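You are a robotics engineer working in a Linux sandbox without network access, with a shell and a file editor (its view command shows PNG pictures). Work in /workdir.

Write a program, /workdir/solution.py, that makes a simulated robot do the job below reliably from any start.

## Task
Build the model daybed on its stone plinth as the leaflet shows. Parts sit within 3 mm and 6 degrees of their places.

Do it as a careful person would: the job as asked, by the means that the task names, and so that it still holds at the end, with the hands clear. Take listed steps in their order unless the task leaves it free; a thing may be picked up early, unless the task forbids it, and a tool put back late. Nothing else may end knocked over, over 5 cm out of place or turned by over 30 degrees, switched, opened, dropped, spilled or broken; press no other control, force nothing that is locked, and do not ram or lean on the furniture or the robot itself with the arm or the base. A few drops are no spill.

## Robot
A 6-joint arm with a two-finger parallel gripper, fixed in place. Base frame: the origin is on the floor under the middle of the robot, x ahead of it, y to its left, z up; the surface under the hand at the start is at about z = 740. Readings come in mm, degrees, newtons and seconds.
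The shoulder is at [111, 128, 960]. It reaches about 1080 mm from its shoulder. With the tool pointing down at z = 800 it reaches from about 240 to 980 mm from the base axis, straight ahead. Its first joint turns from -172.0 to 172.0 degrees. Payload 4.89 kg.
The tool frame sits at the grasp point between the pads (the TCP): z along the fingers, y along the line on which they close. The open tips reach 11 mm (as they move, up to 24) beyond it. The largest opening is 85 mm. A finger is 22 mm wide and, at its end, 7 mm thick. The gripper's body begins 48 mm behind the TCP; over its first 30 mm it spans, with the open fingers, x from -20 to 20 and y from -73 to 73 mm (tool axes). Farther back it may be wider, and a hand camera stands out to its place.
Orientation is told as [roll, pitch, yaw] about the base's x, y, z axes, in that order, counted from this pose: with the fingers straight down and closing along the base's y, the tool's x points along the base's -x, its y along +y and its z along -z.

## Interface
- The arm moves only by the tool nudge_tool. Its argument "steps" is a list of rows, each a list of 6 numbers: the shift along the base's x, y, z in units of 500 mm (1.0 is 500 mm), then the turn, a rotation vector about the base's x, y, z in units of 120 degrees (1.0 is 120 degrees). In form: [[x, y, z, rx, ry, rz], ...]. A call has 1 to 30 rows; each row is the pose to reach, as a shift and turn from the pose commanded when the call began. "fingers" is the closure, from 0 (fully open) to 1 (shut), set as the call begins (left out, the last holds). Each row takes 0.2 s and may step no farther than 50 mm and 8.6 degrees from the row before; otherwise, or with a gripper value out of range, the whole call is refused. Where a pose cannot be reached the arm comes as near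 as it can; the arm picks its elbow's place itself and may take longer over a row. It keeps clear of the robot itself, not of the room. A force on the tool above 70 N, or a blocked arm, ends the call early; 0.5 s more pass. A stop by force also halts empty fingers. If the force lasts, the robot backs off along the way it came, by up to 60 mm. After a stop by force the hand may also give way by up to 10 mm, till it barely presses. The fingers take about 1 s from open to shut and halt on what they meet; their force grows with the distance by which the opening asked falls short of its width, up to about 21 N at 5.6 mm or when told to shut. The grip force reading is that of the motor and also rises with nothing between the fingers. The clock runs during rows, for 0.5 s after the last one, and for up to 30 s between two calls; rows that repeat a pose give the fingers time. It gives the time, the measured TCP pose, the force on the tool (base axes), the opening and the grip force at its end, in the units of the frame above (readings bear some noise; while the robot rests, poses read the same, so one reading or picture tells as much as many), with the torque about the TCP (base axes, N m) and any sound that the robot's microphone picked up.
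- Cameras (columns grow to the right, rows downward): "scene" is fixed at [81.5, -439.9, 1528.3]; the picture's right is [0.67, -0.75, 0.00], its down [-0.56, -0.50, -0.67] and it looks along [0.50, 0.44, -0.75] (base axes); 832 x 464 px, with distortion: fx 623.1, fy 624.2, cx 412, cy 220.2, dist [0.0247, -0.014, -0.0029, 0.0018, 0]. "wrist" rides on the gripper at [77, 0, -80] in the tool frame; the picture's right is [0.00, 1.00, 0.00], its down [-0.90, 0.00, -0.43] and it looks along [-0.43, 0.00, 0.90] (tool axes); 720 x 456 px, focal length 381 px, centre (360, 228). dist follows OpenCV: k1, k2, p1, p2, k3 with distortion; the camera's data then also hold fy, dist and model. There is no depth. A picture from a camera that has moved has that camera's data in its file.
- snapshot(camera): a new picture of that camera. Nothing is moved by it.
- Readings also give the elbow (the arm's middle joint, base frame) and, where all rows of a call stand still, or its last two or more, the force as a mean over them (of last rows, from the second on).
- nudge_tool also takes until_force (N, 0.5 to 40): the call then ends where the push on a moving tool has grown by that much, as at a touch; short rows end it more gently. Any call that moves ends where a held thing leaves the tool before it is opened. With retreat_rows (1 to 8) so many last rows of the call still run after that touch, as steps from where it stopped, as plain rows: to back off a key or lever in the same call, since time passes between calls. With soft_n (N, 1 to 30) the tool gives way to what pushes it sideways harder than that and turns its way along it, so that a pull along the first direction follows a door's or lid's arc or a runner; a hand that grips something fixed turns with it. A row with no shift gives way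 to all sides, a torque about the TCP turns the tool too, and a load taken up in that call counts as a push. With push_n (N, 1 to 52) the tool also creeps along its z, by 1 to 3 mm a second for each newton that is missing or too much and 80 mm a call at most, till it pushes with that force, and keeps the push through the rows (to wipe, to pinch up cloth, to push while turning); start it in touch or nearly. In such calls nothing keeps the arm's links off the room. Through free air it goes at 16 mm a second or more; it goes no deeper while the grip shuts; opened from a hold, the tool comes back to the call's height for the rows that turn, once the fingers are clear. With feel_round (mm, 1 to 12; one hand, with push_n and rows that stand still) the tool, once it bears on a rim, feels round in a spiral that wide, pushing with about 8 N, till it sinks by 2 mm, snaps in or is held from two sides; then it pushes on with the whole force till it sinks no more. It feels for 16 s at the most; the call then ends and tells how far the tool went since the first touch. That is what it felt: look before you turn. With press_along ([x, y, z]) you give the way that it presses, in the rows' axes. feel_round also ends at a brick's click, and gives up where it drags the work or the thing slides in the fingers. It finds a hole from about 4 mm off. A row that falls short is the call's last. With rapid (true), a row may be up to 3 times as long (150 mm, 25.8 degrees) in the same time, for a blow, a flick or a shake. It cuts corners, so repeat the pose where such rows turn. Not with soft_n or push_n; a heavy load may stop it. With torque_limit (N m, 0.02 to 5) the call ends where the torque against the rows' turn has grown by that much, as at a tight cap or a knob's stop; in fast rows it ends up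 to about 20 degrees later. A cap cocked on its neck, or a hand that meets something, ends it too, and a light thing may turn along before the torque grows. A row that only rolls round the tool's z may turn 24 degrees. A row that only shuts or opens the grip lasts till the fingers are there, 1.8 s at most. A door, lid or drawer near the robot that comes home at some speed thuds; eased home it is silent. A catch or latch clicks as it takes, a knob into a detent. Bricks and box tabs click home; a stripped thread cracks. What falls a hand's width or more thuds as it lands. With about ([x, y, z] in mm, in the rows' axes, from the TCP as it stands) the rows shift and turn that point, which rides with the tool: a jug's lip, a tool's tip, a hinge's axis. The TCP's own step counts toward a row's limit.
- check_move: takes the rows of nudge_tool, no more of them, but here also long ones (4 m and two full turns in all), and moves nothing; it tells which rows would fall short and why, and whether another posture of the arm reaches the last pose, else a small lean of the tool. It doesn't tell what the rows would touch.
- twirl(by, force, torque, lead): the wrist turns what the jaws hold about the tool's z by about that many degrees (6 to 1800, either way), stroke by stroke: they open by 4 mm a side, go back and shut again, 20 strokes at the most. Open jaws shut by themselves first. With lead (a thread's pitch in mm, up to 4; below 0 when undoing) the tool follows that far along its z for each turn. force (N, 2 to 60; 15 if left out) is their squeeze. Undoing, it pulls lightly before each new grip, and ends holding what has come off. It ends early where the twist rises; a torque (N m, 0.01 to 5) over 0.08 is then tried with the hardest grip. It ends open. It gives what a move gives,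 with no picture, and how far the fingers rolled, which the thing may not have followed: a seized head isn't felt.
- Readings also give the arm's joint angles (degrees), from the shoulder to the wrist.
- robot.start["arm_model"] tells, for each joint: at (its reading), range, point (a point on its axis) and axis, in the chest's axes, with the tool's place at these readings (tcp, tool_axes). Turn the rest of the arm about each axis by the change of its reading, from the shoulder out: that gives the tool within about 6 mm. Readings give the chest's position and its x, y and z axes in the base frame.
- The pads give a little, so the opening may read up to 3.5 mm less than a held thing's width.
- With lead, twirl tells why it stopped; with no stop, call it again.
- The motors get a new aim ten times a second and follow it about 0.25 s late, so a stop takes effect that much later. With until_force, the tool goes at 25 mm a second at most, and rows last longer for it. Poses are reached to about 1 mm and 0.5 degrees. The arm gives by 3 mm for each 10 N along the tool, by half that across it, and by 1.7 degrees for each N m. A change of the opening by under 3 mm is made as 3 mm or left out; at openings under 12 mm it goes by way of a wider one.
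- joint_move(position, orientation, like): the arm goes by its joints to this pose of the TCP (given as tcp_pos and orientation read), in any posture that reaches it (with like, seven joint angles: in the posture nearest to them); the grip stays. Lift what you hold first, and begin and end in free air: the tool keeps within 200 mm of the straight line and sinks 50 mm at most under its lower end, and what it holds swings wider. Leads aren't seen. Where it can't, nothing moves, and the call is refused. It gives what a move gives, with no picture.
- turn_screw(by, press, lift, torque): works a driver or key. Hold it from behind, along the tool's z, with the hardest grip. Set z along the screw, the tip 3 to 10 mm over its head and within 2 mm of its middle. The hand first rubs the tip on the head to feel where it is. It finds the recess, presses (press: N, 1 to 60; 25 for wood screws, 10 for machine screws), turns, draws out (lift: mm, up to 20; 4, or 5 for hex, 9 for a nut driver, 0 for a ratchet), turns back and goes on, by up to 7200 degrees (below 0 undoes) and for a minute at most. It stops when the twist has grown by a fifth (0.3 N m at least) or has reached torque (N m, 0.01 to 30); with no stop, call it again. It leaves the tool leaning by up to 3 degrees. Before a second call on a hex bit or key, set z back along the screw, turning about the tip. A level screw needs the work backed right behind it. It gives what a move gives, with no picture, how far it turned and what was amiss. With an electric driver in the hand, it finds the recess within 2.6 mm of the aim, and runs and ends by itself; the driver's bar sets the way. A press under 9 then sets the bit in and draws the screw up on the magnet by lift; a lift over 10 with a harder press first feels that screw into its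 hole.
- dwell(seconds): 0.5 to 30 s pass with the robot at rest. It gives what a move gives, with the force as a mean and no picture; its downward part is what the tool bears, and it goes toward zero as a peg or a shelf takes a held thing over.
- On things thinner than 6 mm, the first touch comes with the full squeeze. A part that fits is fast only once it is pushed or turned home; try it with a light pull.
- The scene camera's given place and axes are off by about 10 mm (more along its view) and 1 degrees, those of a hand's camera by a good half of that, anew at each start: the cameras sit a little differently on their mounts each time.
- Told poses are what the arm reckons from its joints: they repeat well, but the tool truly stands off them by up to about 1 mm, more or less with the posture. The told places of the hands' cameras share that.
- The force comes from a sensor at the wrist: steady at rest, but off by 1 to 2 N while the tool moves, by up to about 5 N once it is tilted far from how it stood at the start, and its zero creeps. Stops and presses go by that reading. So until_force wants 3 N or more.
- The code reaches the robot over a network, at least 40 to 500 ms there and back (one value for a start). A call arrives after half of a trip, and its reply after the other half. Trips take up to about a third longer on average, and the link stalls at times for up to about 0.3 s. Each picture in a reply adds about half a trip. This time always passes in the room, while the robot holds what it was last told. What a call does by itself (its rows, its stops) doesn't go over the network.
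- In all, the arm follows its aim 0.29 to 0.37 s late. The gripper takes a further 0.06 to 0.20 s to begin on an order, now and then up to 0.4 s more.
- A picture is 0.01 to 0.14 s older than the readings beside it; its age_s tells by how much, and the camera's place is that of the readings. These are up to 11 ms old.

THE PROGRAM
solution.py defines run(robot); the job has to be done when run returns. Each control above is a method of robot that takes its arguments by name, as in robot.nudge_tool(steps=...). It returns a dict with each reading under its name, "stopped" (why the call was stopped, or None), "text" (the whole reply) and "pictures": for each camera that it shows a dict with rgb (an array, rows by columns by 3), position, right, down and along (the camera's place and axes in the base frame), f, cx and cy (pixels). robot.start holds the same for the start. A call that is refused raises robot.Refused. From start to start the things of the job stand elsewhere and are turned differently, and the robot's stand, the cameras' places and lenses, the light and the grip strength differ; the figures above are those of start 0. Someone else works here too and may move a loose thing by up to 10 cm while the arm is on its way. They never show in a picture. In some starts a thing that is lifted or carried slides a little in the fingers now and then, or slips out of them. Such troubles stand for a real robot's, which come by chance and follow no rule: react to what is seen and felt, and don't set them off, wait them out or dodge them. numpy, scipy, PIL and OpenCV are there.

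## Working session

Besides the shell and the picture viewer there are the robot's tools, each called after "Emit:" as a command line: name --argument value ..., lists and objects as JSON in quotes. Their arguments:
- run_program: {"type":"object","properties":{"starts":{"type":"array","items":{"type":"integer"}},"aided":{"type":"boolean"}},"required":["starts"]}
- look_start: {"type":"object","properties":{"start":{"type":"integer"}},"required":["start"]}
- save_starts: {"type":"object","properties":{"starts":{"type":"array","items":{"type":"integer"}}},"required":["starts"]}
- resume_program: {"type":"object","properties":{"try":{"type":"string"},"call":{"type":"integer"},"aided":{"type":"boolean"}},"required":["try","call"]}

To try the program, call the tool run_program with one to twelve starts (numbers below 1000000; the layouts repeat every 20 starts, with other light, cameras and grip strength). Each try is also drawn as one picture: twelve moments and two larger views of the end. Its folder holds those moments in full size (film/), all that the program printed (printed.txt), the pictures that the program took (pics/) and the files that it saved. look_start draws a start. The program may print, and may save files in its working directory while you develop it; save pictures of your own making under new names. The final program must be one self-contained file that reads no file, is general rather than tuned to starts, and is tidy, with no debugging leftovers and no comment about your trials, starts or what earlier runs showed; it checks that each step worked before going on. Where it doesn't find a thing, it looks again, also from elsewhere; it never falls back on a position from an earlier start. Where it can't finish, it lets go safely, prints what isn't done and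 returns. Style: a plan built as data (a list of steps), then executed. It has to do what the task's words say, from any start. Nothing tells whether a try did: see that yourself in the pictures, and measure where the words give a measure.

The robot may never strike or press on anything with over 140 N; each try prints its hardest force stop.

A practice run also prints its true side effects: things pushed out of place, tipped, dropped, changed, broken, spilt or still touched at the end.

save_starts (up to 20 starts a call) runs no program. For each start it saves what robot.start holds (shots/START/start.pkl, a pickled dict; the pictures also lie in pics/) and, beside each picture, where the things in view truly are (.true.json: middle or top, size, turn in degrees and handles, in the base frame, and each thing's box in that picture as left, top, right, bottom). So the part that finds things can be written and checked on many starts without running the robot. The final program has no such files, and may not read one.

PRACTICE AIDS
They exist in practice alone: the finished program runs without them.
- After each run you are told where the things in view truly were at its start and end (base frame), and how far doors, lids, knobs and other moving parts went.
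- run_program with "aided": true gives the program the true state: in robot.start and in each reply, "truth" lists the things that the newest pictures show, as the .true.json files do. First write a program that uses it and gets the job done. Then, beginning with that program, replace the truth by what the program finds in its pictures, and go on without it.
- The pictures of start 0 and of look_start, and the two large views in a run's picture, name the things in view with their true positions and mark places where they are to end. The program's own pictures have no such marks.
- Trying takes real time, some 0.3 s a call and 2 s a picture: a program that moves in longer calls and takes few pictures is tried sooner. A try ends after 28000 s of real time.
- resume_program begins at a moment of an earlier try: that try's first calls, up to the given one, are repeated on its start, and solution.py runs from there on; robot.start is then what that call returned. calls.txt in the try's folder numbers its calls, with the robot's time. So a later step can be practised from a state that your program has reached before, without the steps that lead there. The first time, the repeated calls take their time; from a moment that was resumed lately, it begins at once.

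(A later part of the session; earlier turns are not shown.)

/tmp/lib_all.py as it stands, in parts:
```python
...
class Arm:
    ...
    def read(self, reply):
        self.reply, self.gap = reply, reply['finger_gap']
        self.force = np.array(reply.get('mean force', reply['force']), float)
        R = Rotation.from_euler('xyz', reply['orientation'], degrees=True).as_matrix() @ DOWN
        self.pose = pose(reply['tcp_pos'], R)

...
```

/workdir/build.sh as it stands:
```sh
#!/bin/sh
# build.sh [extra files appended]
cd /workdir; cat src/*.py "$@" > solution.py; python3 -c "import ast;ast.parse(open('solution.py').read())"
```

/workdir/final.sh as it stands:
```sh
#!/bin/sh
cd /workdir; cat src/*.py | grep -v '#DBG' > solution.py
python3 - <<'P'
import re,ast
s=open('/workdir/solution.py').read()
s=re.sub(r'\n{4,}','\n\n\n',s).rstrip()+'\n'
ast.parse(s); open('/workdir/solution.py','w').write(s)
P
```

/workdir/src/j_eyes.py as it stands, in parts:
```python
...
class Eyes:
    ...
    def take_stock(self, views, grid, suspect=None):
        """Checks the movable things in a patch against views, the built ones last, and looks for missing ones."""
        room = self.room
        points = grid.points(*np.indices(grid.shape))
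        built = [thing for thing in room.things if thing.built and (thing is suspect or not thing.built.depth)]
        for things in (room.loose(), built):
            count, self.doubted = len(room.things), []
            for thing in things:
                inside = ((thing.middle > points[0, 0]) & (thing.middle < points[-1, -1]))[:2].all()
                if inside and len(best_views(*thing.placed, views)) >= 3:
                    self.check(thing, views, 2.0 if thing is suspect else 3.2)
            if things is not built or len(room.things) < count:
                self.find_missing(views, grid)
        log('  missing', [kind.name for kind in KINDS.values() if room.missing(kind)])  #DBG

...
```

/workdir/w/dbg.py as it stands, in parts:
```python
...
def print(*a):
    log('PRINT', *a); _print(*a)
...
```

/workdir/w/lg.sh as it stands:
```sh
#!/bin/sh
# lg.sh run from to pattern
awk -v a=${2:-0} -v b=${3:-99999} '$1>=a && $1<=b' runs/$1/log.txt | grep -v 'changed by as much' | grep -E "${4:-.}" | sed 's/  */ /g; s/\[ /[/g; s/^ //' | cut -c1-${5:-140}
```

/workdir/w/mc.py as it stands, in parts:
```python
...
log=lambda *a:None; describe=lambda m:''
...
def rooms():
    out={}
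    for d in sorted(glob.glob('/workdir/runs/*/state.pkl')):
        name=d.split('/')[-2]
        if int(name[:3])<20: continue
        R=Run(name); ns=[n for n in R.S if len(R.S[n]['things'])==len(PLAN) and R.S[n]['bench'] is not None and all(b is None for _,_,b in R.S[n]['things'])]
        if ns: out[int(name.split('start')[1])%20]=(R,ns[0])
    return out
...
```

Emit:
resume_program --try "033_start134" --call 271

```text
start 134: the program ran to its end; ended at 493 s after 23 calls; force stops 0; side effects: none; picture: runs/038_start134/film.png
truly, at the start (base frame, mm): stone plinth middle [633.0, 52.0, 748.0], turned -90.0 degrees; model leg middle [926.0, -234.0, 770.0], turned 118.0 degrees; model leg middle [650.0, -109.0, 770.0], turned 4.0 degrees; model leg middle [417.0, -38.0, 770.0], turned 29.0 degrees; model leg middle [694.0, -333.0, 770.0], turned 172.0 degrees; short apron middle [815.0, -192.0, 761.0], turned -90.0 degrees; long apron middle [836.0, 273.0, 751.0], turned -106.0 degrees; short apron middle [912.0, -284.0, 751.0], turned -165.0 degrees; long apron middle [800.0, 33.0, 756.0], turned -90.0 degrees; seat frame middle [644.0, 258.0, 746.0], turned 0.0 degrees; yellow model pad middle [662.0, 373.0, 746.0], turned -1.0 degrees; red model pad middle [612.0, 438.0, 746.0], turned 3.0 degrees; model backrest middle [855.0, 33.0, 764.0], turned -90.0 degrees; model armrest middle [605.0, -216.0, 760.0], turned 0.0 degrees; model armrest middle [605.0, -262.0, 760.0], turned 0.0 degrees; model bolster middle [702.0, -233.0, 747.0], turned -131.0 degrees
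truly, at the end (base frame, mm): stone plinth middle [633.0, 52.0, 748.0], turned -90.0 degrees; model leg middle [679.0, -52.0, 776.0], turned 0.0 degrees; model leg middle [678.0, 157.0, 776.0], turned 90.0 degrees; model leg middle [587.0, 156.0, 776.0], turned 0.0 degrees; model leg middle [588.0, -52.0, 776.0], turned 90.0 degrees; short apron middle [633.0, 157.0, 785.0], turned -180.0 degrees; long apron middle [678.0, 52.0, 785.0], turned 90.0 degrees; short apron middle [633.0, -52.0, 785.0], turned -180.0 degrees; long apron middle [587.0, 53.0, 785.0], turned 90.0 degrees; seat frame middle [633.0, 53.0, 802.0], turned -90.0 degrees; yellow model pad middle [614.0, 53.0, 810.0], turned 90.0 degrees; red model pad middle [615.0, 387.0, 746.0], turned -8.0 degrees; model backrest middle [855.0, 33.0, 764.0], turned -90.0 degrees; model armrest middle [605.0, -216.0, 760.0], turned 0.0 degrees; model armrest middle [605.0, -262.0, 760.0], turned 0.0 degrees; model bolster middle [702.0, -233.0, 747.0], turned -131.0 degrees
```

```bash
cd /workdir && w/lg.sh $(ls runs | tail -1) 0 9999 . 150
```

```text
463.8 #004 check red pad [615.43 394.13 746. ] [-1.21 21.56 19.14 -79.41 -5.33 1.13] 0.18
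463.8 #004 found red pad [612.87 438.11 746. ] 3 tilt 0 0.76
463.8 #004 missing []
463.8 #004 plan ([2.24 -44.94 0. ] True) 25.00 [612.87 438.11 746. ] [-405.83 -239.87 5.4 ]
477.1 #004 shoving [0.59 0.03 0.33] [0.6 0.7 4.4]
479.9 #004 shoved [2.29 -43.77 0.13] [1.6 3.5 4.9]
492.6 #008 check red pad [615.11 393.17 746. ] [-0.06 -5.31 -0.15 -0. 0. -11.19] 0.82
492.6 #008 missing []
492.6 #008 END
```

```bash
cd /workdir; ./final.sh; python3 w/lint.py; awk 'length>120' solution.py; ./build.sh w/dbg.py; (timeout 1500 python3 w/mc.py 30000 20 > /tmp/mc1.txt 2>&1 &) ; sleep 1
```

```text
(no output)
```

Emit:
run_program --starts '[127,131,134,135,136,137,138,139,140,141]'

```text
start 127: the program ran to its end; ended at 875 s after 512 calls; force stops 0; side effects: none; picture: runs/039_start127/film.png
truly, at the start (base frame, mm): stone plinth middle [508.0, -461.0, 748.0], turned -135.0 degrees; model leg middle [270.0, -776.0, 770.0], turned 33.0 degrees; model leg middle [564.0, -832.0, 770.0], turned 30.0 degrees; model leg middle [304.0, -807.0, 770.0], turned 115.0 degrees; model leg middle [423.0, -399.0, 770.0], turned -43.0 degrees; short apron middle [468.0, -914.0, 751.0], turned -158.0 degrees; long apron middle [369.0, -300.0, 751.0], turned -173.0 degrees; short apron middle [433.0, -749.0, 754.0], turned 39.0 degrees; long apron middle [624.0, -578.0, 756.0], turned -135.0 degrees; seat frame middle [698.0, -359.0, 746.0], turned -45.0 degrees; yellow model pad middle [722.0, -208.0, 746.0], turned 128.0 degrees; red model pad middle [833.0, -209.0, 746.0], turned -39.0 degrees; model backrest middle [663.0, -617.0, 764.0], turned -135.0 degrees; model armrest middle [310.0, -616.0, 760.0], turned -45.0 degrees; model armrest middle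 [278.0, -648.0, 760.0], turned -45.0 degrees; model bolster middle [205.0, -490.0, 747.0], turned -74.0 degrees
truly, at the end (base frame, mm): stone plinth middle [508.0, -461.0, 748.0], turned -135.0 degrees; model leg middle [466.0, -566.0, 776.0], turned -45.0 degrees; model leg middle [402.0, -503.0, 776.0], turned 135.0 degrees; model leg middle [550.0, -356.0, 776.0], turned 45.0 degrees; short apron middle [434.0, -535.0, 785.0], turned 135.0 degrees; short apron middle [582.0, -387.0, 785.0], turned 135.0 degrees; seat frame middle [508.0, -461.0, 802.0], turned -135.0 degrees; yellow model pad middle [495.0, -447.0, 810.0], turned -135.0 degrees; red model pad middle [521.0, -475.0, 810.0], turned -135.0 degrees; model backrest middle [541.0, -495.0, 820.0], turned -135.0 degrees; model armrest middle [579.0, -383.0, 816.0], turned -45.0 degrees; model armrest middle [429.0, -533.0, 816.0], turned -45.0 degrees; model bolster middle [447.0, -522.0, 823.0], turned 45.0 degrees; model cushion middle [543.0, -427.0, 823.0], turned 45.0 degrees; model bolster middle [569.0, -401.0, 823.0], turned 45.0 degrees; model cushion middle [473.0, -496.0, 823.0], turned -45.0 degrees
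Trying again: the bolster is not where it was

start 131: the program ran to its end; ended at 857 s after 504 calls; force stops 0; side effects: none; picture: runs/039_start131/film.png
truly, at the start (base frame, mm): stone plinth middle [663.0, 35.0, 748.0], turned 17.0 degrees; model leg middle [864.0, -127.0, 770.0], turned -71.0 degrees; model leg middle [812.0, -228.0, 770.0], turned -146.0 degrees; model leg middle [994.0, -231.0, 770.0], turned -110.0 degrees; model leg middle [541.0, -136.0, 770.0], turned -103.0 degrees; short apron middle [872.0, -299.0, 751.0], turned -149.0 degrees; long apron middle [850.0, 33.0, 756.0], turned -90.0 degrees; short apron middle [1069.0, -281.0, 751.0], turned 7.0 degrees; long apron middle [900.0, 33.0, 756.0], turned -90.0 degrees; seat frame middle [751.0, 256.0, 746.0], turned -6.0 degrees; yellow model pad middle [721.0, 366.0, 746.0], turned 0.0 degrees; red model pad middle [668.0, 427.0, 746.0], turned -1.0 degrees; model backrest middle [955.0, 33.0, 764.0], turned -90.0 degrees; model armrest middle [705.0, -216.0, 760.0], turned 0.0 degrees; model armrest middle [705.0, -262.0, 760.0], turned 0.0 degrees; model bolster middle [597.0, -193.0, 747.0], turned 3.0 degrees
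truly, at the end (base frame, mm): stone plinth middle [663.0, 35.0, 748.0], turned 17.0 degrees; model leg middle [776.0, 22.0, 776.0], turned 17.0 degrees; model leg middle [551.0, 48.0, 776.0], turned -73.0 degrees; model leg middle [577.0, -38.0, 776.0], turned -163.0 degrees; short apron middle [564.0, 5.0, 785.0], turned 107.0 degrees; long apron middle [677.0, -9.0, 785.0], turned 17.0 degrees; long apron middle [650.0, 79.0, 785.0], turned 17.0 degrees; seat frame middle [663.0, 35.0, 802.0], turned 17.0 degrees; yellow model pad middle [670.0, 17.0, 810.0], turned 17.0 degrees; red model pad middle [658.0, 54.0, 810.0], turned 17.0 degrees; model backrest middle [650.0, 80.0, 820.0], turned -164.0 degrees; model armrest middle [766.0, 61.0, 816.0], turned 106.0 degrees; model armrest middle [563.0, 0.0, 816.0], turned 107.0 degrees; model bolster middle [746.0, 60.0, 823.0], turned -163.0 degrees; model cushion middle [713.0, 50.0, 823.0], turned 18.0 degrees; model bolster middle [583.0, 11.0, 823.0], turned 17.0 degrees
Trying again: the cushion is not in the fingers
Trying again: the cushion is not in the fingers

start 134: the program ran to its end; ended at 783 s after 468 calls; force stops 0; side effects: none; picture: runs/039_start134/film.png
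truly, at the start (base frame, mm): stone plinth middle [633.0, 52.0, 748.0], turned -90.0 degrees; model leg middle [926.0, -234.0, 770.0], turned 118.0 degrees; model leg middle [650.0, -109.0, 770.0], turned 4.0 degrees; model leg middle [417.0, -38.0, 770.0], turned 29.0 degrees; model leg middle [694.0, -333.0, 770.0], turned 172.0 degrees; short apron middle [815.0, -192.0, 761.0], turned -90.0 degrees; long apron middle [836.0, 273.0, 751.0], turned -106.0 degrees; short apron middle [912.0, -284.0, 751.0], turned -165.0 degrees; long apron middle [800.0, 33.0, 756.0], turned -90.0 degrees; seat frame middle [644.0, 258.0, 746.0], turned 0.0 degrees; yellow model pad middle [662.0, 373.0, 746.0], turned -1.0 degrees; red model pad middle [612.0, 438.0, 746.0], turned 3.0 degrees; model backrest middle [855.0, 33.0, 764.0], turned -90.0 degrees; model armrest middle [605.0, -216.0, 760.0], turned 0.0 degrees; model armrest middle [605.0, -262.0, 760.0], turned 0.0 degrees; model bolster middle [702.0, -233.0, 747.0], turned -131.0 degrees
truly, at the end (base frame, mm): stone plinth middle [633.0, 52.0, 748.0], turned -90.0 degrees; model leg middle [679.0, -52.0, 776.0], turned 180.0 degrees; model leg middle [588.0, 156.0, 776.0], turned 180.0 degrees; model leg middle [589.0, -52.0, 776.0], turned 90.0 degrees; long apron middle [678.0, 51.0, 785.0], turned 90.0 degrees; short apron middle [633.0, -53.0, 785.0], turned -180.0 degrees; seat frame middle [633.0, 51.0, 802.0], turned -90.0 degrees; yellow model pad middle [614.0, 52.0, 810.0], turned 90.0 degrees; red model pad middle [651.0, 51.0, 810.0], turned -90.0 degrees; model backrest middle [680.0, 52.0, 820.0], turned 90.0 degrees; model armrest middle [628.0, -55.0, 816.0], turned 0.0 degrees; model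 armrest middle [628.0, 157.0, 816.0], turned 0.0 degrees; model bolster middle [633.0, 138.0, 823.0], turned -90.0 degrees; model cushion middle [633.0, 1.0, 823.0], turned 180.0 degrees; model bolster middle [633.0, -35.0, 823.0], turned -90.0 degrees; model cushion middle [633.0, 101.0, 823.0], turned 90.0 degrees
Trying again: the long apron lies a little differently

start 135: the program ran to its end; ended at 850 s after 492 calls; force stops 0; side effects: none; picture: runs/039_start135/film.png
truly, at the start (base frame, mm): stone plinth middle [612.0, 182.0, 748.0], turned -175.0 degrees; model leg middle [570.0, 326.0, 770.0], turned 172.0 degrees; model leg middle [708.0, 51.0, 770.0], turned -180.0 degrees; model leg middle [799.0, -116.0, 770.0], turned 47.0 degrees; model leg middle [827.0, -76.0, 770.0], turned 110.0 degrees; short apron middle [865.0, -42.0, 761.0], turned -90.0 degrees; long apron middle [800.0, 183.0, 756.0], turned -90.0 degrees; short apron middle [915.0, -42.0, 761.0], turned -90.0 degrees; long apron middle [850.0, 183.0, 756.0], turned -90.0 degrees; seat frame middle [722.0, 378.0, 746.0], turned 5.0 degrees; yellow model pad middle [681.0, 525.0, 746.0], turned 2.0 degrees; red model pad middle [663.0, 595.0, 746.0], turned -4.0 degrees; model backrest middle [905.0, 183.0, 764.0], turned -90.0 degrees; model armrest middle [655.0, -66.0, 760.0], turned 0.0 degrees; model armrest middle [655.0, -112.0, 760.0], turned 0.0 degrees; model bolster middle [514.0, 39.0, 747.0], turned 7.0 degrees
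truly, at the end (base frame, mm): stone plinth middle [612.0, 182.0, 748.0], turned -175.0 degrees; model leg middle [720.0, 146.0, 776.0], turned -85.0 degrees; model leg middle [505.0, 217.0, 776.0], turned -86.0 degrees; model leg middle [513.0, 128.0, 776.0], turned 95.0 degrees; short apron middle [509.0, 173.0, 785.0], turned 95.0 degrees; long apron middle [617.0, 137.0, 785.0], turned 5.0 degrees; seat frame middle [613.0, 182.0, 802.0], turned -175.0 degrees; yellow model pad middle [612.0, 202.0, 810.0], turned 5.0 degrees; red model pad middle [615.0, 164.0, 810.0], turned 5.0 degrees; model backrest middle [617.0, 135.0, 820.0], turned -175.0 degrees; model armrest middle [718.0, 196.0, 816.0], turned -85.0 degrees; model armrest middle [507.0, 178.0, 816.0], turned -85.0 degrees; model bolster middle [527.0, 174.0, 823.0], turned -175.0 degrees; model cushion middle [664.0, 187.0, 823.0], turned 6.0 degrees; model bolster middle [699.0, 190.0, 823.0], turned -175.0 degrees; model cushion middle [563.0, 178.0, 823.0], turned 94.0 degrees
Trying again: the seat frame is not in the fingers
Trying again: the red pad is not in the fingers

start 136: the program ran to its end; ended at 1144 s after 673 calls; force stops 0; side effects: none; picture: runs/039_start136/film.png
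truly, at the start (base frame, mm): stone plinth middle [572.0, 163.0, 748.0], turned -92.0 degrees; model leg middle [412.0, -49.0, 770.0], turned 130.0 degrees; model leg middle [419.0, -181.0, 770.0], turned 111.0 degrees; model leg middle [721.0, -65.0, 770.0], turned -44.0 degrees; model leg middle [441.0, 221.0, 770.0], turned 39.0 degrees; short apron middle [939.0, -97.0, 751.0], turned 3.0 degrees; long apron middle [700.0, 183.0, 756.0], turned -90.0 degrees; short apron middle [815.0, -183.0, 751.0], turned 18.0 degrees; long apron middle [750.0, 183.0, 756.0], turned -90.0 degrees; seat frame middle [509.0, 454.0, 746.0], turned 170.0 degrees; yellow model pad middle [796.0, 492.0, 746.0], turned 177.0 degrees; red model pad middle [631.0, 583.0, 746.0], turned -1.0 degrees; model backrest middle [805.0, 183.0, 764.0], turned -90.0 degrees; model armrest middle [555.0, -66.0, 760.0], turned 0.0 degrees; model armrest middle [555.0, -112.0, 760.0], turned 0.0 degrees; model bolster middle [664.0, -115.0, 747.0], turned 85.0 degrees
truly, at the end (base frame, mm): stone plinth middle [572.0, 163.0, 748.0], turned -92.0 degrees; model leg middle [532.0, 269.0, 776.0], turned 177.0 degrees; model leg middle [524.0, 61.0, 776.0], turned 87.0 degrees; model leg middle [614.0, 58.0, 776.0], turned 87.0 degrees; short apron middle [569.0, 59.0, 785.0], turned 178.0 degrees; seat frame middle [573.0, 164.0, 802.0], turned -92.0 degrees; yellow model pad middle [554.0, 165.0, 810.0], turned -92.0 degrees; red model pad middle [592.0, 164.0, 810.0], turned 87.0 degrees; model backrest middle [621.0, 163.0, 820.0], turned -92.0 degrees; model armrest middle [564.0, 58.0, 816.0], turned -3.0 degrees; model armrest middle [572.0, 270.0, 816.0], turned -2.0 degrees; model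 bolster middle [576.0, 250.0, 823.0], turned 87.0 degrees; model cushion middle [575.0, 212.0, 823.0], turned -2.0 degrees; model bolster middle [568.0, 78.0, 823.0], turned 87.0 degrees; model cushion middle [570.0, 114.0, 823.0], turned -93.0 degrees; model table middle [573.0, 164.0, 828.0], turned -92.0 degrees
Trying again: the armrest does not go in

start 137: the program ran to its end; ended at 836 s after 468 calls; force stops 0; side effects: none; picture: runs/039_start137/film.png
truly, at the start (base frame, mm): stone plinth middle [733.0, 27.0, 748.0], turned -88.0 degrees; model leg middle [868.0, -151.0, 770.0], turned 19.0 degrees; model leg middle [599.0, 65.0, 770.0], turned 21.0 degrees; model leg middle [819.0, -256.0, 770.0], turned -97.0 degrees; model leg middle [801.0, -208.0, 770.0], turned 77.0 degrees; short apron middle [807.0, -323.0, 751.0], turned -38.0 degrees; long apron middle [850.0, 33.0, 756.0], turned -90.0 degrees; short apron middle [930.0, -319.0, 751.0], turned 127.0 degrees; long apron middle [900.0, 33.0, 756.0], turned -90.0 degrees; seat frame middle [715.0, 249.0, 746.0], turned -7.0 degrees; yellow model pad middle [742.0, 367.0, 746.0], turned -179.0 degrees; red model pad middle [694.0, 439.0, 746.0], turned 7.0 degrees; model backrest middle [955.0, 33.0, 764.0], turned -90.0 degrees; model armrest middle [705.0, -216.0, 760.0], turned 0.0 degrees; model armrest middle [705.0, -262.0, 760.0], turned 0.0 degrees; model bolster middle [614.0, -48.0, 747.0], turned -177.0 degrees
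truly, at the end (base frame, mm): stone plinth middle [733.0, 27.0, 748.0], turned -88.0 degrees; model leg middle [781.0, -76.0, 776.0], turned 92.0 degrees; model leg middle [685.0, 130.0, 776.0], turned -178.0 degrees; model leg middle [691.0, -78.0, 776.0], turned -88.0 degrees; long apron middle [778.0, 28.0, 785.0], turned -88.0 degrees; short apron middle [736.0, -77.0, 785.0], turned -179.0 degrees; seat frame middle [732.0, 27.0, 802.0], turned -88.0 degrees; yellow model pad middle [713.0, 27.0, 810.0], turned -88.0 degrees; red model pad middle [751.0, 27.0, 810.0], turned -88.0 degrees; model backrest middle [779.0, 29.0, 820.0], turned 92.0 degrees; model armrest middle [731.0, -79.0, 816.0], turned 1.0 degrees; model armrest middle [724.0, 133.0, 816.0], turned 2.0 degrees; model bolster middle [734.0, -59.0, 823.0], turned 92.0 degrees; model cushion middle [730.0, 77.0, 823.0], turned -88.0 degrees; model bolster middle [730.0, 113.0, 823.0], turned 92.0 degrees; model cushion middle [734.0, -22.0, 823.0], turned 93.0 degrees

start 138: the program ran to its end; ended at 1002 s after 558 calls; force stops 0; side effects: none; picture: runs/039_start138/film.png
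truly, at the start (base frame, mm): stone plinth middle [467.0, -364.0, 748.0], turned -64.0 degrees; model leg middle [312.0, -587.0, 764.0], turned -35.0 degrees; model leg middle [494.0, -801.0, 773.0], turned -30.0 degrees; model leg middle [297.0, -733.0, 770.0], turned 55.0 degrees; model leg middle [249.0, -503.0, 770.0], turned 32.0 degrees; short apron middle [476.0, -747.0, 761.0], turned -135.0 degrees; long apron middle [589.0, -542.0, 756.0], turned -135.0 degrees; short apron middle [183.0, -736.0, 751.0], turned -33.0 degrees; long apron middle [624.0, -578.0, 756.0], turned -135.0 degrees; seat frame middle [684.0, -320.0, 746.0], turned -43.0 degrees; yellow model pad middle [738.0, -217.0, 746.0], turned -46.0 degrees; red model pad middle [801.0, -178.0, 746.0], turned -43.0 degrees; model backrest middle [663.0, -617.0, 764.0], turned -135.0 degrees; model armrest middle [310.0, -616.0, 760.0], turned -45.0 degrees; model armrest middle [278.0, -648.0, 760.0], turned -45.0 degrees; model bolster middle [353.0, -803.0, 747.0], turned 72.0 degrees
truly, at the end (base frame, mm): stone plinth middle [467.0, -365.0, 748.0], turned -64.0 degrees; model leg middle [553.0, -439.0, 776.0], turned -64.0 degrees; model leg middle [472.0, -478.0, 776.0], turned -154.0 degrees; model leg middle [462.0, -251.0, 776.0], turned -155.0 degrees; model leg middle [381.0, -291.0, 776.0], turned -154.0 degrees; short apron middle [422.0, -271.0, 785.0], turned -155.0 degrees; short apron middle [513.0, -459.0, 785.0], turned 26.0 degrees; long apron middle [427.0, -384.0, 785.0], turned -64.0 degrees; seat frame middle [466.0, -365.0, 802.0], turned -64.0 degrees; yellow model pad middle [449.0, -374.0, 810.0], turned -64.0 degrees; red model pad middle [483.0, -358.0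, 810.0], turned -64.0 degrees; model backrest middle [509.0, -344.0, 820.0], turned -65.0 degrees; model armrest middle [508.0, -462.0, 816.0], turned 26.0 degrees; model armrest middle [416.0, -272.0, 816.0], turned 26.0 degrees; model bolster middle [431.0, -287.0, 823.0], turned 116.0 degrees; model cushion middle [444.0, -321.0, 823.0], turned -153.0 degrees
Trying again: the long apron is not in the fingers
Trying again: the long apron lies a little differently
Trying again: the long apron is not in the fingers
Trying again: the long apron is not in the fingers

start 139: the program ran to its end; ended at 963 s after 499 calls; force stops 0; side effects: none; picture: runs/039_start139/film.png
truly, at the start (base frame, mm): stone plinth middle [628.0, 36.0, 748.0], turned -90.0 degrees; model leg middle [524.0, 99.0, 770.0], turned 155.0 degrees; model leg middle [684.0, -232.0, 770.0], turned -123.0 degrees; model leg middle [508.0, -297.0, 770.0], turned 20.0 degrees; model leg middle [512.0, -83.0, 770.0], turned -43.0 degrees; short apron middle [682.0, -345.0, 751.0], turned -6.0 degrees; long apron middle [750.0, 33.0, 756.0], turned -90.0 degrees; short apron middle [865.0, -192.0, 761.0], turned -90.0 degrees; long apron middle [800.0, 33.0, 756.0], turned -90.0 degrees; seat frame middle [555.0, 303.0, 746.0], turned 176.0 degrees; yellow model pad middle [797.0, 285.0, 746.0], turned 116.0 degrees; red model pad middle [610.0, 428.0, 746.0], turned 11.0 degrees; model backrest middle [855.0, 33.0, 764.0], turned -90.0 degrees; model armrest middle [605.0, -216.0, 760.0], turned 0.0 degrees; model armrest middle [605.0, -262.0, 760.0], turned 0.0 degrees; model bolster middle [881.0, -324.0, 747.0], turned -112.0 degrees
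truly, at the end (base frame, mm): stone plinth middle [628.0, 35.0, 748.0], turned -90.0 degrees; model leg middle [583.0, 139.0, 776.0], turned 90.0 degrees; model leg middle [584.0, -69.0, 776.0], turned 1.0 degrees; model leg middle [674.0, -69.0, 776.0], turned -90.0 degrees; short apron middle [629.0, -69.0, 785.0], turned 0.0 degrees; seat frame middle [628.0, 35.0, 802.0], turned -90.0 degrees; yellow model pad middle [609.0, 34.0, 810.0], turned 91.0 degrees; red model pad middle [646.0, 35.0, 810.0], turned -89.0 degrees; model backrest middle [675.0, 35.0, 820.0], turned -90.0 degrees; model armrest middle [622.0, 141.0, 816.0], turned 0.0 degrees; model armrest middle [623.0, -71.0, 816.0], turned 0.0 degrees; model bolster middle [629.0, -50.0, 823.0], turned -88.0 degrees; model cushion middle [627.0, 83.0, 823.0], turned 0.0 degrees; model bolster middle [627.0, 121.0, 823.0], turned -89.0 degrees; model cushion middle [627.0, -14.0, 823.0], turned 91.0 degrees; model table middle [628.0, 34.0, 828.0], turned 90.0 degrees
Trying again: the cushion is not in the fingers
Trying again: the armrest is not in the fingers

start 140: the program ran to its end; ended at 850 s after 485 calls; force stops 0; side effects: none; picture: runs/039_start140/film.png
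truly, at the start (base frame, mm): stone plinth middle [574.0, 81.0, 748.0], turned -91.0 degrees; model leg middle [697.0, -79.0, 770.0], turned 59.0 degrees; model leg middle [596.0, -344.0, 770.0], turned -73.0 degrees; model leg middle [818.0, -234.0, 770.0], turned -10.0 degrees; model leg middle [423.0, 185.0, 770.0], turned -143.0 degrees; short apron middle [561.0, -242.0, 751.0], turned -1.0 degrees; long apron middle [700.0, 83.0, 756.0], turned -90.0 degrees; short apron middle [815.0, -142.0, 761.0], turned -90.0 degrees; long apron middle [750.0, 83.0, 756.0], turned -90.0 degrees; seat frame middle [604.0, 307.0, 746.0], turned -5.0 degrees; yellow model pad middle [653.0, 415.0, 746.0], turned 3.0 degrees; red model pad middle [608.0, 500.0, 746.0], turned 1.0 degrees; model backrest middle [805.0, 83.0, 764.0], turned -90.0 degrees; model armrest middle [555.0, -166.0, 760.0], turned 0.0 degrees; model armrest middle [555.0, -212.0, 760.0], turned 0.0 degrees; model bolster middle [676.0, -182.0, 747.0], turned -48.0 degrees
truly, at the end (base frame, mm): stone plinth middle [574.0, 81.0, 748.0], turned -91.0 degrees; model leg middle [531.0, 186.0, 776.0], turned -1.0 degrees; model leg middle [616.0, -24.0, 776.0], turned -2.0 degrees; model leg middle [526.0, -22.0, 776.0], turned -1.0 degrees; short apron middle [571.0, -23.0, 785.0], turned 179.0 degrees; long apron middle [618.0, 81.0, 785.0], turned 89.0 degrees; long apron middle [528.0, 82.0, 785.0], turned 89.0 degrees; seat frame middle [574.0, 82.0, 802.0], turned -91.0 degrees; yellow model pad middle [554.0, 83.0, 810.0], turned 89.0 degrees; red model pad middle [592.0, 82.0, 810.0], turned 89.0 degrees; model backrest middle [621.0, 80.0, 820.0], turned -91.0 degrees; model armrest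 middle [571.0, 188.0, 816.0], turned -2.0 degrees; model armrest middle [566.0, -24.0, 816.0], turned -2.0 degrees; model bolster middle [571.0, -4.0, 823.0], turned 89.0 degrees; model cushion middle [575.0, 133.0, 823.0], turned -1.0 degrees; model bolster middle [575.0, 168.0, 823.0], turned -91.0 degrees

start 141: the program ran to its end; ended at 908 s after 513 calls; force stops 0; side effects: none; picture: runs/039_start141/film.png
truly, at the start (base frame, mm): stone plinth middle [596.0, 139.0, 748.0], turned 26.0 degrees; model leg middle [559.0, 306.0, 770.0], turned -171.0 degrees; model leg middle [860.0, -20.0, 770.0], turned 58.0 degrees; model leg middle [696.0, -210.0, 770.0], turned -64.0 degrees; model leg middle [678.0, -153.0, 770.0], turned -178.0 degrees; short apron middle [916.0, -129.0, 756.0], turned -125.0 degrees; long apron middle [850.0, 183.0, 756.0], turned -90.0 degrees; short apron middle [1035.0, -145.0, 751.0], turned -68.0 degrees; long apron middle [900.0, 183.0, 756.0], turned -90.0 degrees; seat frame middle [805.0, 405.0, 746.0], turned 6.0 degrees; yellow model pad middle [847.0, 529.0, 746.0], turned 0.0 degrees; red model pad middle [745.0, 594.0, 746.0], turned 6.0 degrees; model backrest middle [955.0, 183.0, 764.0], turned -90.0 degrees; model armrest middle [705.0, -66.0, 760.0], turned 0.0 degrees; model armrest middle [705.0, -112.0, 760.0], turned 0.0 degrees; model bolster middle [934.0, -210.0, 747.0], turned -88.0 degrees
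truly, at the end (base frame, mm): stone plinth middle [596.0, 139.0, 748.0], turned 26.0 degrees; model leg middle [483.0, 134.0, 776.0], turned 26.0 degrees; model leg middle [522.0, 53.0, 776.0], turned 116.0 degrees; model leg middle [709.0, 144.0, 776.0], turned 26.0 degrees; short apron middle [503.0, 93.0, 785.0], turned -64.0 degrees; seat frame middle [597.0, 139.0, 802.0], turned 26.0 degrees; yellow model pad middle [606.0, 122.0, 810.0], turned 26.0 degrees; red model pad middle [589.0, 156.0, 810.0], turned 26.0 degrees; model backrest middle [576.0, 181.0, 820.0], turned -154.0 degrees; model armrest middle [503.0, 88.0, 816.0], turned 116.0 degrees; model armrest middle [694.0, 181.0, 816.0], turned 116.0 degrees; model bolster middle [674.0, 176.0, 823.0], turned 26.0 degrees; model cushion middle [552.0, 117.0, 823.0], turned -65.0 degrees; model bolster middle [518.0, 101.0, 823.0], turned -154.0 degrees; model cushion middle [642.0, 161.0, 823.0], turned -64.0 degrees; model table middle [596.0, 140.0, 828.0], turned -154.0 degrees
Trying again: the long apron is not in the fingers
```

```bash
cd /workdir; ls runs/039_start140 runs/039_start140/film; ls runs/039_start140/pics | tail -4; grep -c ^ok /tmp/mc1.txt; grep FAIL /tmp/mc1.txt; grep -c drag /tmp/mc1.txt; for s in 131 139 140; do echo == $s; awk '/STEP cushion/{p=1} /STEP backrest/{p=0} p' runs/039_start$s/log.txt | grep -E 'STEP|confirm|took|miss|in short|inspect|check cushion|model' | sed 's/  */ /g; s/\[ /[/g; s/^ //' | cut -c1-120 | tail -20; done
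```

```text
runs/039_start140:
calls.txt
film
film.png
log.txt
pics
printed.txt
solution.py
state.pkl

runs/039_start140/film:
00_0s.png
01_29s.png
02_64s.png
03_127s.png
04_164s.png
05_220s.png
06_273s.png
07_339s.png
08_425s.png
09_556s.png
10_690s.png
11_850s.png
527_wrist.json
527_wrist.png
529_wrist.json
529_wrist.png
0
0
== 131
603.6 #112 model [-0.08 -0.08 -0.07] 0.02 0.78
603.6 #112 inspect [-0.08 -0.1 0.56 -0.11 -0.21 0.98] 0.51 0.54
603.6 #112 STEP cushion (50 0 76) from [961. -309. 748.] cost 2.0 w36 tip[0, 0, 5] tilt 20/20 gaps 54/48 drop 0.0
608.7 #113 confirm [1.83 1.11 -0.02] 0.77 0.32
613.8 #113 took short 0.15 error [0.31 -0.14 -0.06] gap 35.60 force [-0.95 0.46 0.85]
632.7 #118 missing []
632.7 #118 STEP cushion (50 0 76) from [949. -246. 767.] cost 0.9 w36 tip[-5, 0, 5] tilt 10/10 gaps 54/48 drop 0.0
636.1 #119 confirm [0.81 0.09 0. ] 0.25 0.63
641.3 #119 took short 0.25 error [-0.06 0.77 0.17] gap 36.00 force [-0.8 0.55 1.08]
655.9 #123 missing []
655.9 #123 STEP cushion (50 0 76) from [949. -285. 747.] cost 2.7 w36 tip[-5, 0, 3] tilt 10/10 gaps 43/48 drop 0.0
658.4 #124 confirm [-0.53 0.79 -0.01] 2.19 0.57
663.5 #124 took short 0.11 error [-0.11 0.02 0.23] gap 36.00 force [-0.59 0.49 1.32]
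669.9 #126 model [-0.06 0.51 0.11] 0.00 1.05
669.9 #126 miss [0.08 0.18 0.13]
672.4 #127 model [-0.15 0. 0.04] 0.00 1.04
672.4 #127 miss [0.53 0.28 0.27]
674.0 #127 in short 0.27 force [-0.4 0.5 1.3] at [0.41 -0.26 0.27 -0.1 -0.03 0.06]
677.2 #128 model [-0.1 0.16 -0. ] 0.03 1.06
677.2 #128 inspect [0.53 -0.34 0.22 -0.17 -0.18 1.48] 0.46 0.53
== 139
657.2 #117 inspect [0.56 -0.68 0.38 -0.34 0.12 -1. ] 0.19 0.46
657.2 #117 STEP cushion (50 0 76) None
670.1 #118 confirm [0.89 -1.18 -0.13] 0.26 0.42
676.2 #118 took short 0.15 error [-0.86 0.19 6.94] gap 21.20 force [-2.17 -1.73 6.55]
692.9 #122 missing []
692.9 #122 STEP cushion (50 0 76) None
699.7 #123 confirm [-0.49 0.43 0.02] 2.20 0.32
705.3 #123 took short 0.23 error [0.18 -0.57 0.17] gap 33.60 force [1.44 -0.76 -0.79]
736.4 #129 check cushion [563.77 264.34 747.22] [0.27 -0.26 -3.14 -0.19 0.32 0.87] 0.61
736.4 #129 missing []
736.4 #129 STEP cushion (50 0 76) from [564. 264. 747.] cost 0.1 w36 tip[0, 0, 3] tilt 0/0 gaps 54/48 drop 0.0
741.9 #130 confirm [-0.06 -1.03 -0.11] 0.22 0.63
747.8 #130 took short 0.05 error [-0.04 0.28 0.05] gap 35.60 force [0.66 0.05 -0.63]
754.0 #132 model [-0.29 0.24 0.01] 0.06 0.67
754.0 #132 miss [0.29 0.86 0.11]
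757.1 #133 model [0.03 0. 0.2 ] 0.03 0.63
757.1 #133 miss [0.47 0.37 0.11]
759.4 #133 in short 0.30 force [1.6 0. -0.2] at [-0.19 0.35 0.3 0.2 0.2 -0.04]
762.8 #134 model [0.03 0.01 -0.05] 0.06 0.78
762.8 #134 inspect [-0.12 0. 0.99 0.03 -0.09 1.53] 0.35 0.46
== 140
656.9 #122 miss [0.42 0.24 0.45]
659.2 #123 model [0.12 -0.24 -0. ] 0.03 1.07
659.2 #123 miss [0.3 0.14 0.3 ]
661.0 #123 in short -0.54 force [0.2 -0.9 0.4] at [-0.03 0.13 -0.54 -0.19 0.1 0.25]
664.0 #124 model [-0.18 -0.12 -0.03] 0.05 1.06
664.0 #124 inspect [0.04 0.05 0.75 0.25 -0.09 -0.33] 0.50 0.56
664.0 #124 STEP cushion (50 0 76) from [729. -262. 747.] cost 0.1 w36 tip[0, 0, 3] tilt 0/0 gaps 54/48 drop 0.0
670.4 #125 confirm [0.63 -0.29 0.05] 3.01 0.52
675.5 #125 took short 0.80 error [0.1 0.29 0.89] gap 36.00 force [0.53 -0.53 0.58]
685.2 #127 model [0.49 -0.14 0.06] 0.08 0.86
685.2 #127 miss [0.47 0.34 0.31]
688.0 #128 model [0.22 0.02 0.05] 0.09 0.70
688.0 #128 miss [0.28 0.09 0.51]
690.0 #128 in short -0.63 force [0. -0.5 -0.8] at [-0.41 0.14 -0.63 -0.1 -0.2 -0.1 ]
693.0 #129 model [-0.29 0.14 0.01] 0.01 0.94
693.0 #129 inspect [0.01 -0.2 0.9 -0.11 -0.16 -0.44] 0.40 0.44
707.9 #133 model [0.28 0.09 -0.27] 0.07 0.83
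707.9 #133 check cushion [572.15 31.74 822.67] [-0.22 0.91 -1.08 0. -0. -0.71] 0.65
707.9 #133 check cushion [574.98 131.7 822.66] [0.24 0.92 -0.88 0. -0. 0.47] 0.68
707.9 #133 missing []
```

```bash
cd /workdir && cat /tmp/mc1.txt | tail -5; pgrep -f mc.py; cat > w/t33.py <<'E'
import glob,re,numpy as np
D={}
for f in sorted(glob.glob('/workdir/runs/03*/log.txt')+glob.glob('/workdir/runs/029*/log.txt')+glob.glob('/workdir/runs/04*/log.txt')):
    L=open(f).read().splitlines()
    if len(L)<200 or 'Giving' in L[-2]: continue
    t=L[-2].split()[0]
    for a,b in zip(L,L[1:]):
        if a.split()[0]==t and ' check ' in a and 'seated' in b:
            k=a.split('check ')[1].split(' [')[0]; v=[float(x) for x in re.findall(r'-?\d+\.?\d*',b.split('[')[1])]
            D.setdefault(k,[]).append((np.hypot(v[0],v[1]),abs(v[5]),f.split('/')[-2]))
for k,v in D.items():
    e=np.array([x[:2] for x in v]); print(k,len(v),'pos',np.percentile(e[:,0],[50,90,97,100]).round(1),'yaw',np.percentile(e[:,1],[50,90,97,100]).round(1),[x[2][4:] for x in sorted(v)[-3:]])
E
python3 w/t33.py
```

```text
    RS=rooms(); t00=time.time(); seed=int(A[0])
  File "/workdir/w/mc.py", line 13, in rooms
    R=Run(name); ns=[n for n in R.S if len(R.S[n]['things'])==len(PLAN) and R.S[n]['bench'] is not None and all(b is None for _,_,b in R.S[n]['things'])]
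  File "<string>", line 10, in __init__
KeyError: 1
low table 50 pos [0.5 1.  1.2 1.7] yaw [0.2 0.5 0.6 0.9] ['start131', 'start109', 'start135']
bolster 100 pos [0.6 1.2 1.5 2. ] yaw [0.3 0.6 0.8 1.8] ['start79', 'start119', 'start131']
cushion 100 pos [1.  1.6 1.8 2.3] yaw [0.7 1.7 2.3 2.7] ['start114', 'start126', 'start104']
```

```bash
cd /workdir && sed -i "s/        if int(name\[:3\])<20: continue/        if int(name[:3])<20 or os.path.getsize(d)<200000: continue/" w/mc.py && sed -i 's/2.0 if thing is suspect else 3.2/2.0 if thing is suspect else 2.8/' src/j_eyes.py && (timeout 560 python3 w/mc.py 30000 8.5 > /tmp/mc1.txt 2>&1 & timeout 560 python3 w/mc.py 31000 8.5 "red pad" "yellow pad" "seat frame" > /tmp/mc2.txt 2>&1; wait); for f in /tmp/mc1.txt /tmp/mc2.txt; do grep -c ^ok $f; grep -v ^ok $f | cut -c1-200; grep drag $f | cut -c1-160; done
```

```text
292
ok   30214 L 1 red pad lift bench [-428. -235.    6.] yaw 103 up [-0.  0.  1.] drag M3 1s
889
FAIL 31248 L 14 yellow pad model plinth [  7. -77.  17.] yaw 0 up [0.  0.8 0.6] TROUBLE 2s
FAIL 31310 L 3 red pad lift bench [-448. -128.    6.] yaw -90 up [0. 0. 1.] TROUBLE 1s
FAIL 31387 L 3 red pad way plinth [-152.  -28.    9.] yaw 93 up [ 0.   0.2 -1. ] e:red180 e:red180 e:red166 e:red180 e:red180 p:red180 e:red180 e:red180 e:red180 e:red180 e:red180 e:red180 e:red180 e:
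FAIL 31424 L 6 red pad model plinth [ 3. 77. 19.] yaw 0 up [-0.  -0.9  0.5] TROUBLE 2s
FAIL 31551 L 6 red pad model plinth [ 7. 68. 35.] yaw 0 up [-0.  -1.   0.3] TROUBLE 1s
FAIL 31765 L 8 red pad model plinth [-0. 93.  9.] yaw 2 up [-0.  -0.2 -1. ] TROUBLE 2s
ok   31012 L 9 red pad lift bench [-422. -175.    6.] yaw 88 up [0. 0. 1.] drag M3 1s
ok   31035 L 8 red pad lift bench [-415. -206.    6.] yaw -106 up [ 0. -0.  1.] drag M3 1s
ok   31058 L 2 red pad lift bench [-421. -245.    6.] yaw 99 up [-0. -0.  1.] drag M3 1s
ok   31061 L 3 yellow pad lift bench [-356. -174.    6.] yaw 93 up [0. 0. 1.] drag M0 1s
ok   31066 L 15 red pad lift bench [-415. -268.    6.] yaw -99 up [-0. -0.  1.] drag M3 1s
ok   31077 L 17 red pad lift bench [-425. -254.    6.] yaw 82 up [0. 0. 1.] drag M3 1s
ok   31097 L 0 red pad lift bench [-426. -200.    6.] yaw 95 up [0. 0. 1.] drag M3 1s
ok   31112 L 3 red pad lift bench [-428. -134.    6.] yaw -100 up [-0.  0.  1.] drag M3 1s
ok   31136 L 16 red pad lift bench [-441. -144.    7.] yaw 89 up [0.  0.1 1. ] drag M3 1s
ok   31166 L 15 red pad lift bench [-412. -248.    6.] yaw -109 up [-0. -0.  1.] drag M3 1s
ok   31177 L 18 red pad lift bench [-425. -212.    4.] yaw -98 up [-0. -0.  1.] drag M3 1s
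ok   31195 L 17 red pad lift bench [-420. -268.    6.] yaw 73 up [-0. -0.  1.] drag M3 1s
ok   31221 L 15 red pad lift bench [-413. -237.    6.] yaw -101 up [ 0. -0.  1.] drag M3 1s
ok   31229 L 8 yellow pad lift bench [-362. -204.    6.] yaw -96 up [0. 0. 1.] drag M0 1s
ok   31236 L 1 red pad lift bench [-419. -237.    6.] yaw 99 up [-0.  0.  1.] drag M3 1s
ok   31281 L 8 red pad lift bench [-424. -198.    6.] yaw -75 up [ 0. -0.  1.] drag M3 1s
ok   31287 L 18 red pad lift bench [-438. -209.    4.] yaw -93 up [-0.  0.  1.] drag M3 1s
ok   31290 L 15 red pad lift bench [-425. -215.    6.] yaw -76 up [-0. -0.  1.] drag M3 1s
ok   31296 L 3 red pad lift bench [-420. -166.    6.] yaw -107 up [-0. -0.  1.] drag M3 1s
ok   31322 L 1 red pad lift bench [-414. -179.    6.] yaw 111 up [-0. -0.  1.] drag M3 1s
ok   31325 L 13 red pad lift bench [-414. -114.    6.] yaw -105 up [-0. -0.  1.] drag M3 1s
ok   31367 L 19 red pad lift bench [-420. -215.    7.] yaw 86 up [0. 0. 1.] drag M3 1s
ok   31388 L 0 red pad lift bench [-435. -183.    6.] yaw 97 up [-0. -0.  1.] drag M3 1s
ok   31467 L 14 red pad lift bench [-426. -220.    6.] yaw 80 up [-0.  0.  1.] drag M3 1s
ok   31468 L 6 red pad lift bench [-431. -241.    7.] yaw 88 up [-0.  0.  1.] drag M3 1s
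ok   31483 L 15 red pad lift bench [-413. -226.    6.] yaw -103 up [-0. -0.  1.] drag M3 1s
ok   31487 L 16 yellow pad way bench [-151. -101.    6.] yaw -79 up [ 0. -0.  1.] drag M0 1s
ok   31501 L 0 red pad lift bench [-423. -210.    6.] yaw 99 up [ 0. -0.  1.] drag M3 1s
ok   31506 L 0 red pad lift bench [-423. -215.    6.] yaw 84 up [0. 0. 1.] drag M3 1s
ok   31513 L 9 red pad lift bench [-420. -193.    6.] yaw 92 up [0. 0. 1.] drag M3 1s
ok   31523 L 0 red pad lift bench [-421. -224.    6.] yaw 89 up [-0. -0.  1.] drag M3 1s
ok   31582 L 17 red pad lift bench [-434. -266.    6.] yaw 92 up [-0.  0.  1.] drag M3 0s
ok   31620 L 15 red pad lift bench [-445. -282.    6.] yaw -90 up [0. 0. 1.] drag shove M3 2s
ok   31625 L 2 red pad lift bench [-417. -221.    6.] yaw 95 up [-0. -0.  1.] drag M3 1s
ok   31631 L 7 red pad lift bench [-431. -160.    7.] yaw -83 up [-0. -0.  1.] drag M3 1s
ok   31672 L 2 red pad lift bench [-425. -270.    6.] yaw 98 up [-0.  0.  1.] drag M3 1s
ok   31709 L 17 red pad lift bench [-417. -260.    6.] yaw 78 up [-0. -0.  1.] drag M3 1s
ok   31743 L 14 red pad way bench [-178. -268.    6.] yaw 100 up [-0.  0.  1.] drag M3 1s
ok   31749 L 15 red pad lift bench [-429. -223.    6.] yaw -86 up [-0.  0.  1.] drag M3 1s
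ok   31755 L 9 red pad lift bench [-415. -195.    6.] yaw 81 up [ 0. -0.  1.] drag M3 1s
ok   31801 L 14 yellow pad lift bench [-366. -178.    6.] yaw 101 up [-0.  0.  1.] drag M0 1s
ok   31818 L 7 red pad lift bench [-425. -156.    7.] yaw -82 up [ 0. -0.  1.] drag M3 1s
ok   31839 L 8 red pad lift bench [-420. -221.    6.] yaw -98 up [0. 0. 1.] drag M3 1s
ok   31842 L 10 red pad way bench [-176. -340.    6.] yaw -86 up [0. 0. 1.] drag M3 1s
```

```bash
cd /workdir && t=$(grep -m1 "STEP armrest" runs/039_start136/log.txt | awk '{print $1}'); w/lg.sh 039_start136 $t 9999 'STEP|took|held|in short|blocked|PRINT|pressed|set down|lost|check armrest|park' 135 | head -60
```

```text
786.7 #154 STEP armrest (-106 -5 58) from [553. -113. 760.] cost 2.5 w8 tip[0, 0, 30] tilt 0/0 gaps 26/20 drop 5.5
799.1 #155 took short 0.04 error [0.15 0.22 0.04] gap 8.10 force [0.71 0.38 2.03]
800.7 #156 held [-3.59 -0.02 2.63 0.23 -1.58 0.37] 0.57 0.88 0.88
805.5 #157 held [-0. -0.01 -0.91 0. 1. 0. ] 0.92 0.92 0.94
816.0 #161 in short 4.77 force [0.5 0.4 2.2] at [-0.06 -0.04 4.77 -0.22 -0.34 -0.45]
823.0 #163 in short 4.86 force [1. 0.7 1.7] at [-0.31 -0.29 4.86 0.1 0.15 0.04]
825.7 #164 held [-0. -0.01 -1.28 0. 1.27 0. ] 0.92 0.94 0.96
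835.3 #167 in short 4.55 force [0.8 0.4 2.1] at [-0.85 -0.42 4.55 -0.21 -0.24 0.09]
843.3 #169 in short 4.52 force [0.8 0.7 1.9] at [-0.3 -1.14 4.52 -0.11 -0.24 0.05]
846.1 #170 held [-0. -0.01 -1.2 0. 1.15 0. ] 0.92 0.93 0.94
855.5 #173 in short 4.43 force [0.9 0.4 2. ] at [0.63 0.32 4.43 0.2 -0.06 0. ]
863.7 #175 in short 4.07 force [1. 0.5 1.8] at [0.01 0.63 4.07 -0.12 -0.44 0.08]
866.3 #176 held [-0. -0.01 -1.12 0. 1.01 0. ] 0.92 0.93 0.94
867.8 #177 PRINT Trying again: the armrest does not go in
873.7 #178 held [0. 0. 0.11 -0. -0.44 0. ] 0.84 0.84 0.85
877.7 #178 set down [0.89 -0.7 -0. ] [0.7 0. 1.9]
895.4 #182 check armrest [553.21 -112.86 759.98] [2.52 0.15 -0.88 0. 0. -0.57] 0.84
895.4 #182 check armrest [553.63 -66.35 760. ] [1.85 0.2 -1.12 -0. 0. 0.25] 0.83
909.9 #186 STEP armrest (-106 -5 58) from [556. -113. 760.] cost 2.5 w8 tip[0, 0, 30] tilt 0/0 gaps 26/20 drop 5.5
922.9 #187 took short 0.07 error [0.09 -0.03 0.07] gap 8.10 force [0.6 0.42 1.15]
924.5 #188 held [-1.23 0.02 2.29 0.04 -1.61 0.32] 0.57 0.82 0.82
929.2 #189 held [0. -0.01 -0.36 0. 0.39 0. ] 0.89 0.91 0.93
937.7 #192 in short -0.45 force [0.5 0.5 0.9] at [-0.21 0.34 -0.45 0.09 -0.25 0.01]
945.7 #192 pressed 1.24 [-0.1 0.2 8. ]
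947.3 #193 STEP bolster (86 0 76) None
947.3 #193 park cushion from [569. 114. 823.] cost 0.6 w36 tip[0, 0, 3] tilt 0/0 gaps 43/48 drop 0
963.6 #194 took short -0.13 error [0.63 -0.13 -0.03] gap 36.00 force [0.75 0.67 1.56]
976.5 #196 set down [0.04 0.08 0.28] [0.1 0.6 1.8]
993.2 #200 STEP bolster (86 0 76) from [568. 75. 826.] cost 0.1 w16 tip[0, 0, 3] tilt 0/0 gaps 34/28 drop 0.0
1003.0 #201 took short 0.58 error [0.6 -0.19 0.68] gap 16.00 force [0.09 0.44 1.62]
1012.0 #205 in short 2.29 force [1.3 1.1 2.5] at [0.9 0.06 2.26 0.11 -0.01 0.13]
1029.6 #210 check armrest [555.48 -66.14 760. ] [-2.09 -0.2 -1.17 -0. 0. -0.15] 0.86
1029.6 #210 STEP bolster (86 0 76) from [571. 79. 823.] cost 0.1 w16 tip[0, 0, 3] tilt 0/0 gaps 34/28 drop 0.0
1041.4 #211 took short 0.22 error [-0.07 0.38 0.22] gap 16.00 force [0.35 0.71 1.02]
1048.6 #214 in short -1.15 force [0.2 0.7 4.1] at [0.34 0.1 -1.6 0.01 -0. -0.29]
1051.6 #215 STEP cushion (50 0 76) from [480. 395. 747.] cost 0.3 w36 tip[0, 0, 3] tilt 0/0 gaps 54/42 drop 0.0
1061.8 #216 took short -0.01 error [0.01 0.46 0.09] gap 35.60 force [0.37 0.25 1.53]
1071.7 #219 in short 0.35 force [0.6 0.6 2.1] at [-0.28 0.5 0.35 0.01 -0.1 -0.09]
1087.1 #224 check armrest [553.4 -66.34 760. ] [-0.52 0.09 -1.09 -0. 0. 0.37] 0.80
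1087.1 #224 STEP armrest (106 -5 58) from [553. -66. 760.] cost 2.5 w8 tip[0, 0, 30] tilt 0/0 gaps 26/20 drop 5.5
1100.7 #225 took short -0.32 error [0.04 0.38 -0.42] gap 8.10 force [0.78 0.89 1.18]
1102.4 #226 held [-3.32 -0.06 3.08 0.16 -0.53 0.55] 0.55 0.86 0.86
1104.3 #227 held [0. -0.02 -0.09 0. 0.21 -0. ] 0.88 0.89 0.91
1114.6 #231 in short -0.12 force [1. 1.3 0.9] at [-0.14 0.27 -0.12 0.1 -0.06 -0.18]
1122.3 #231 pressed 0.60 [-1. 1. 6.6]
```

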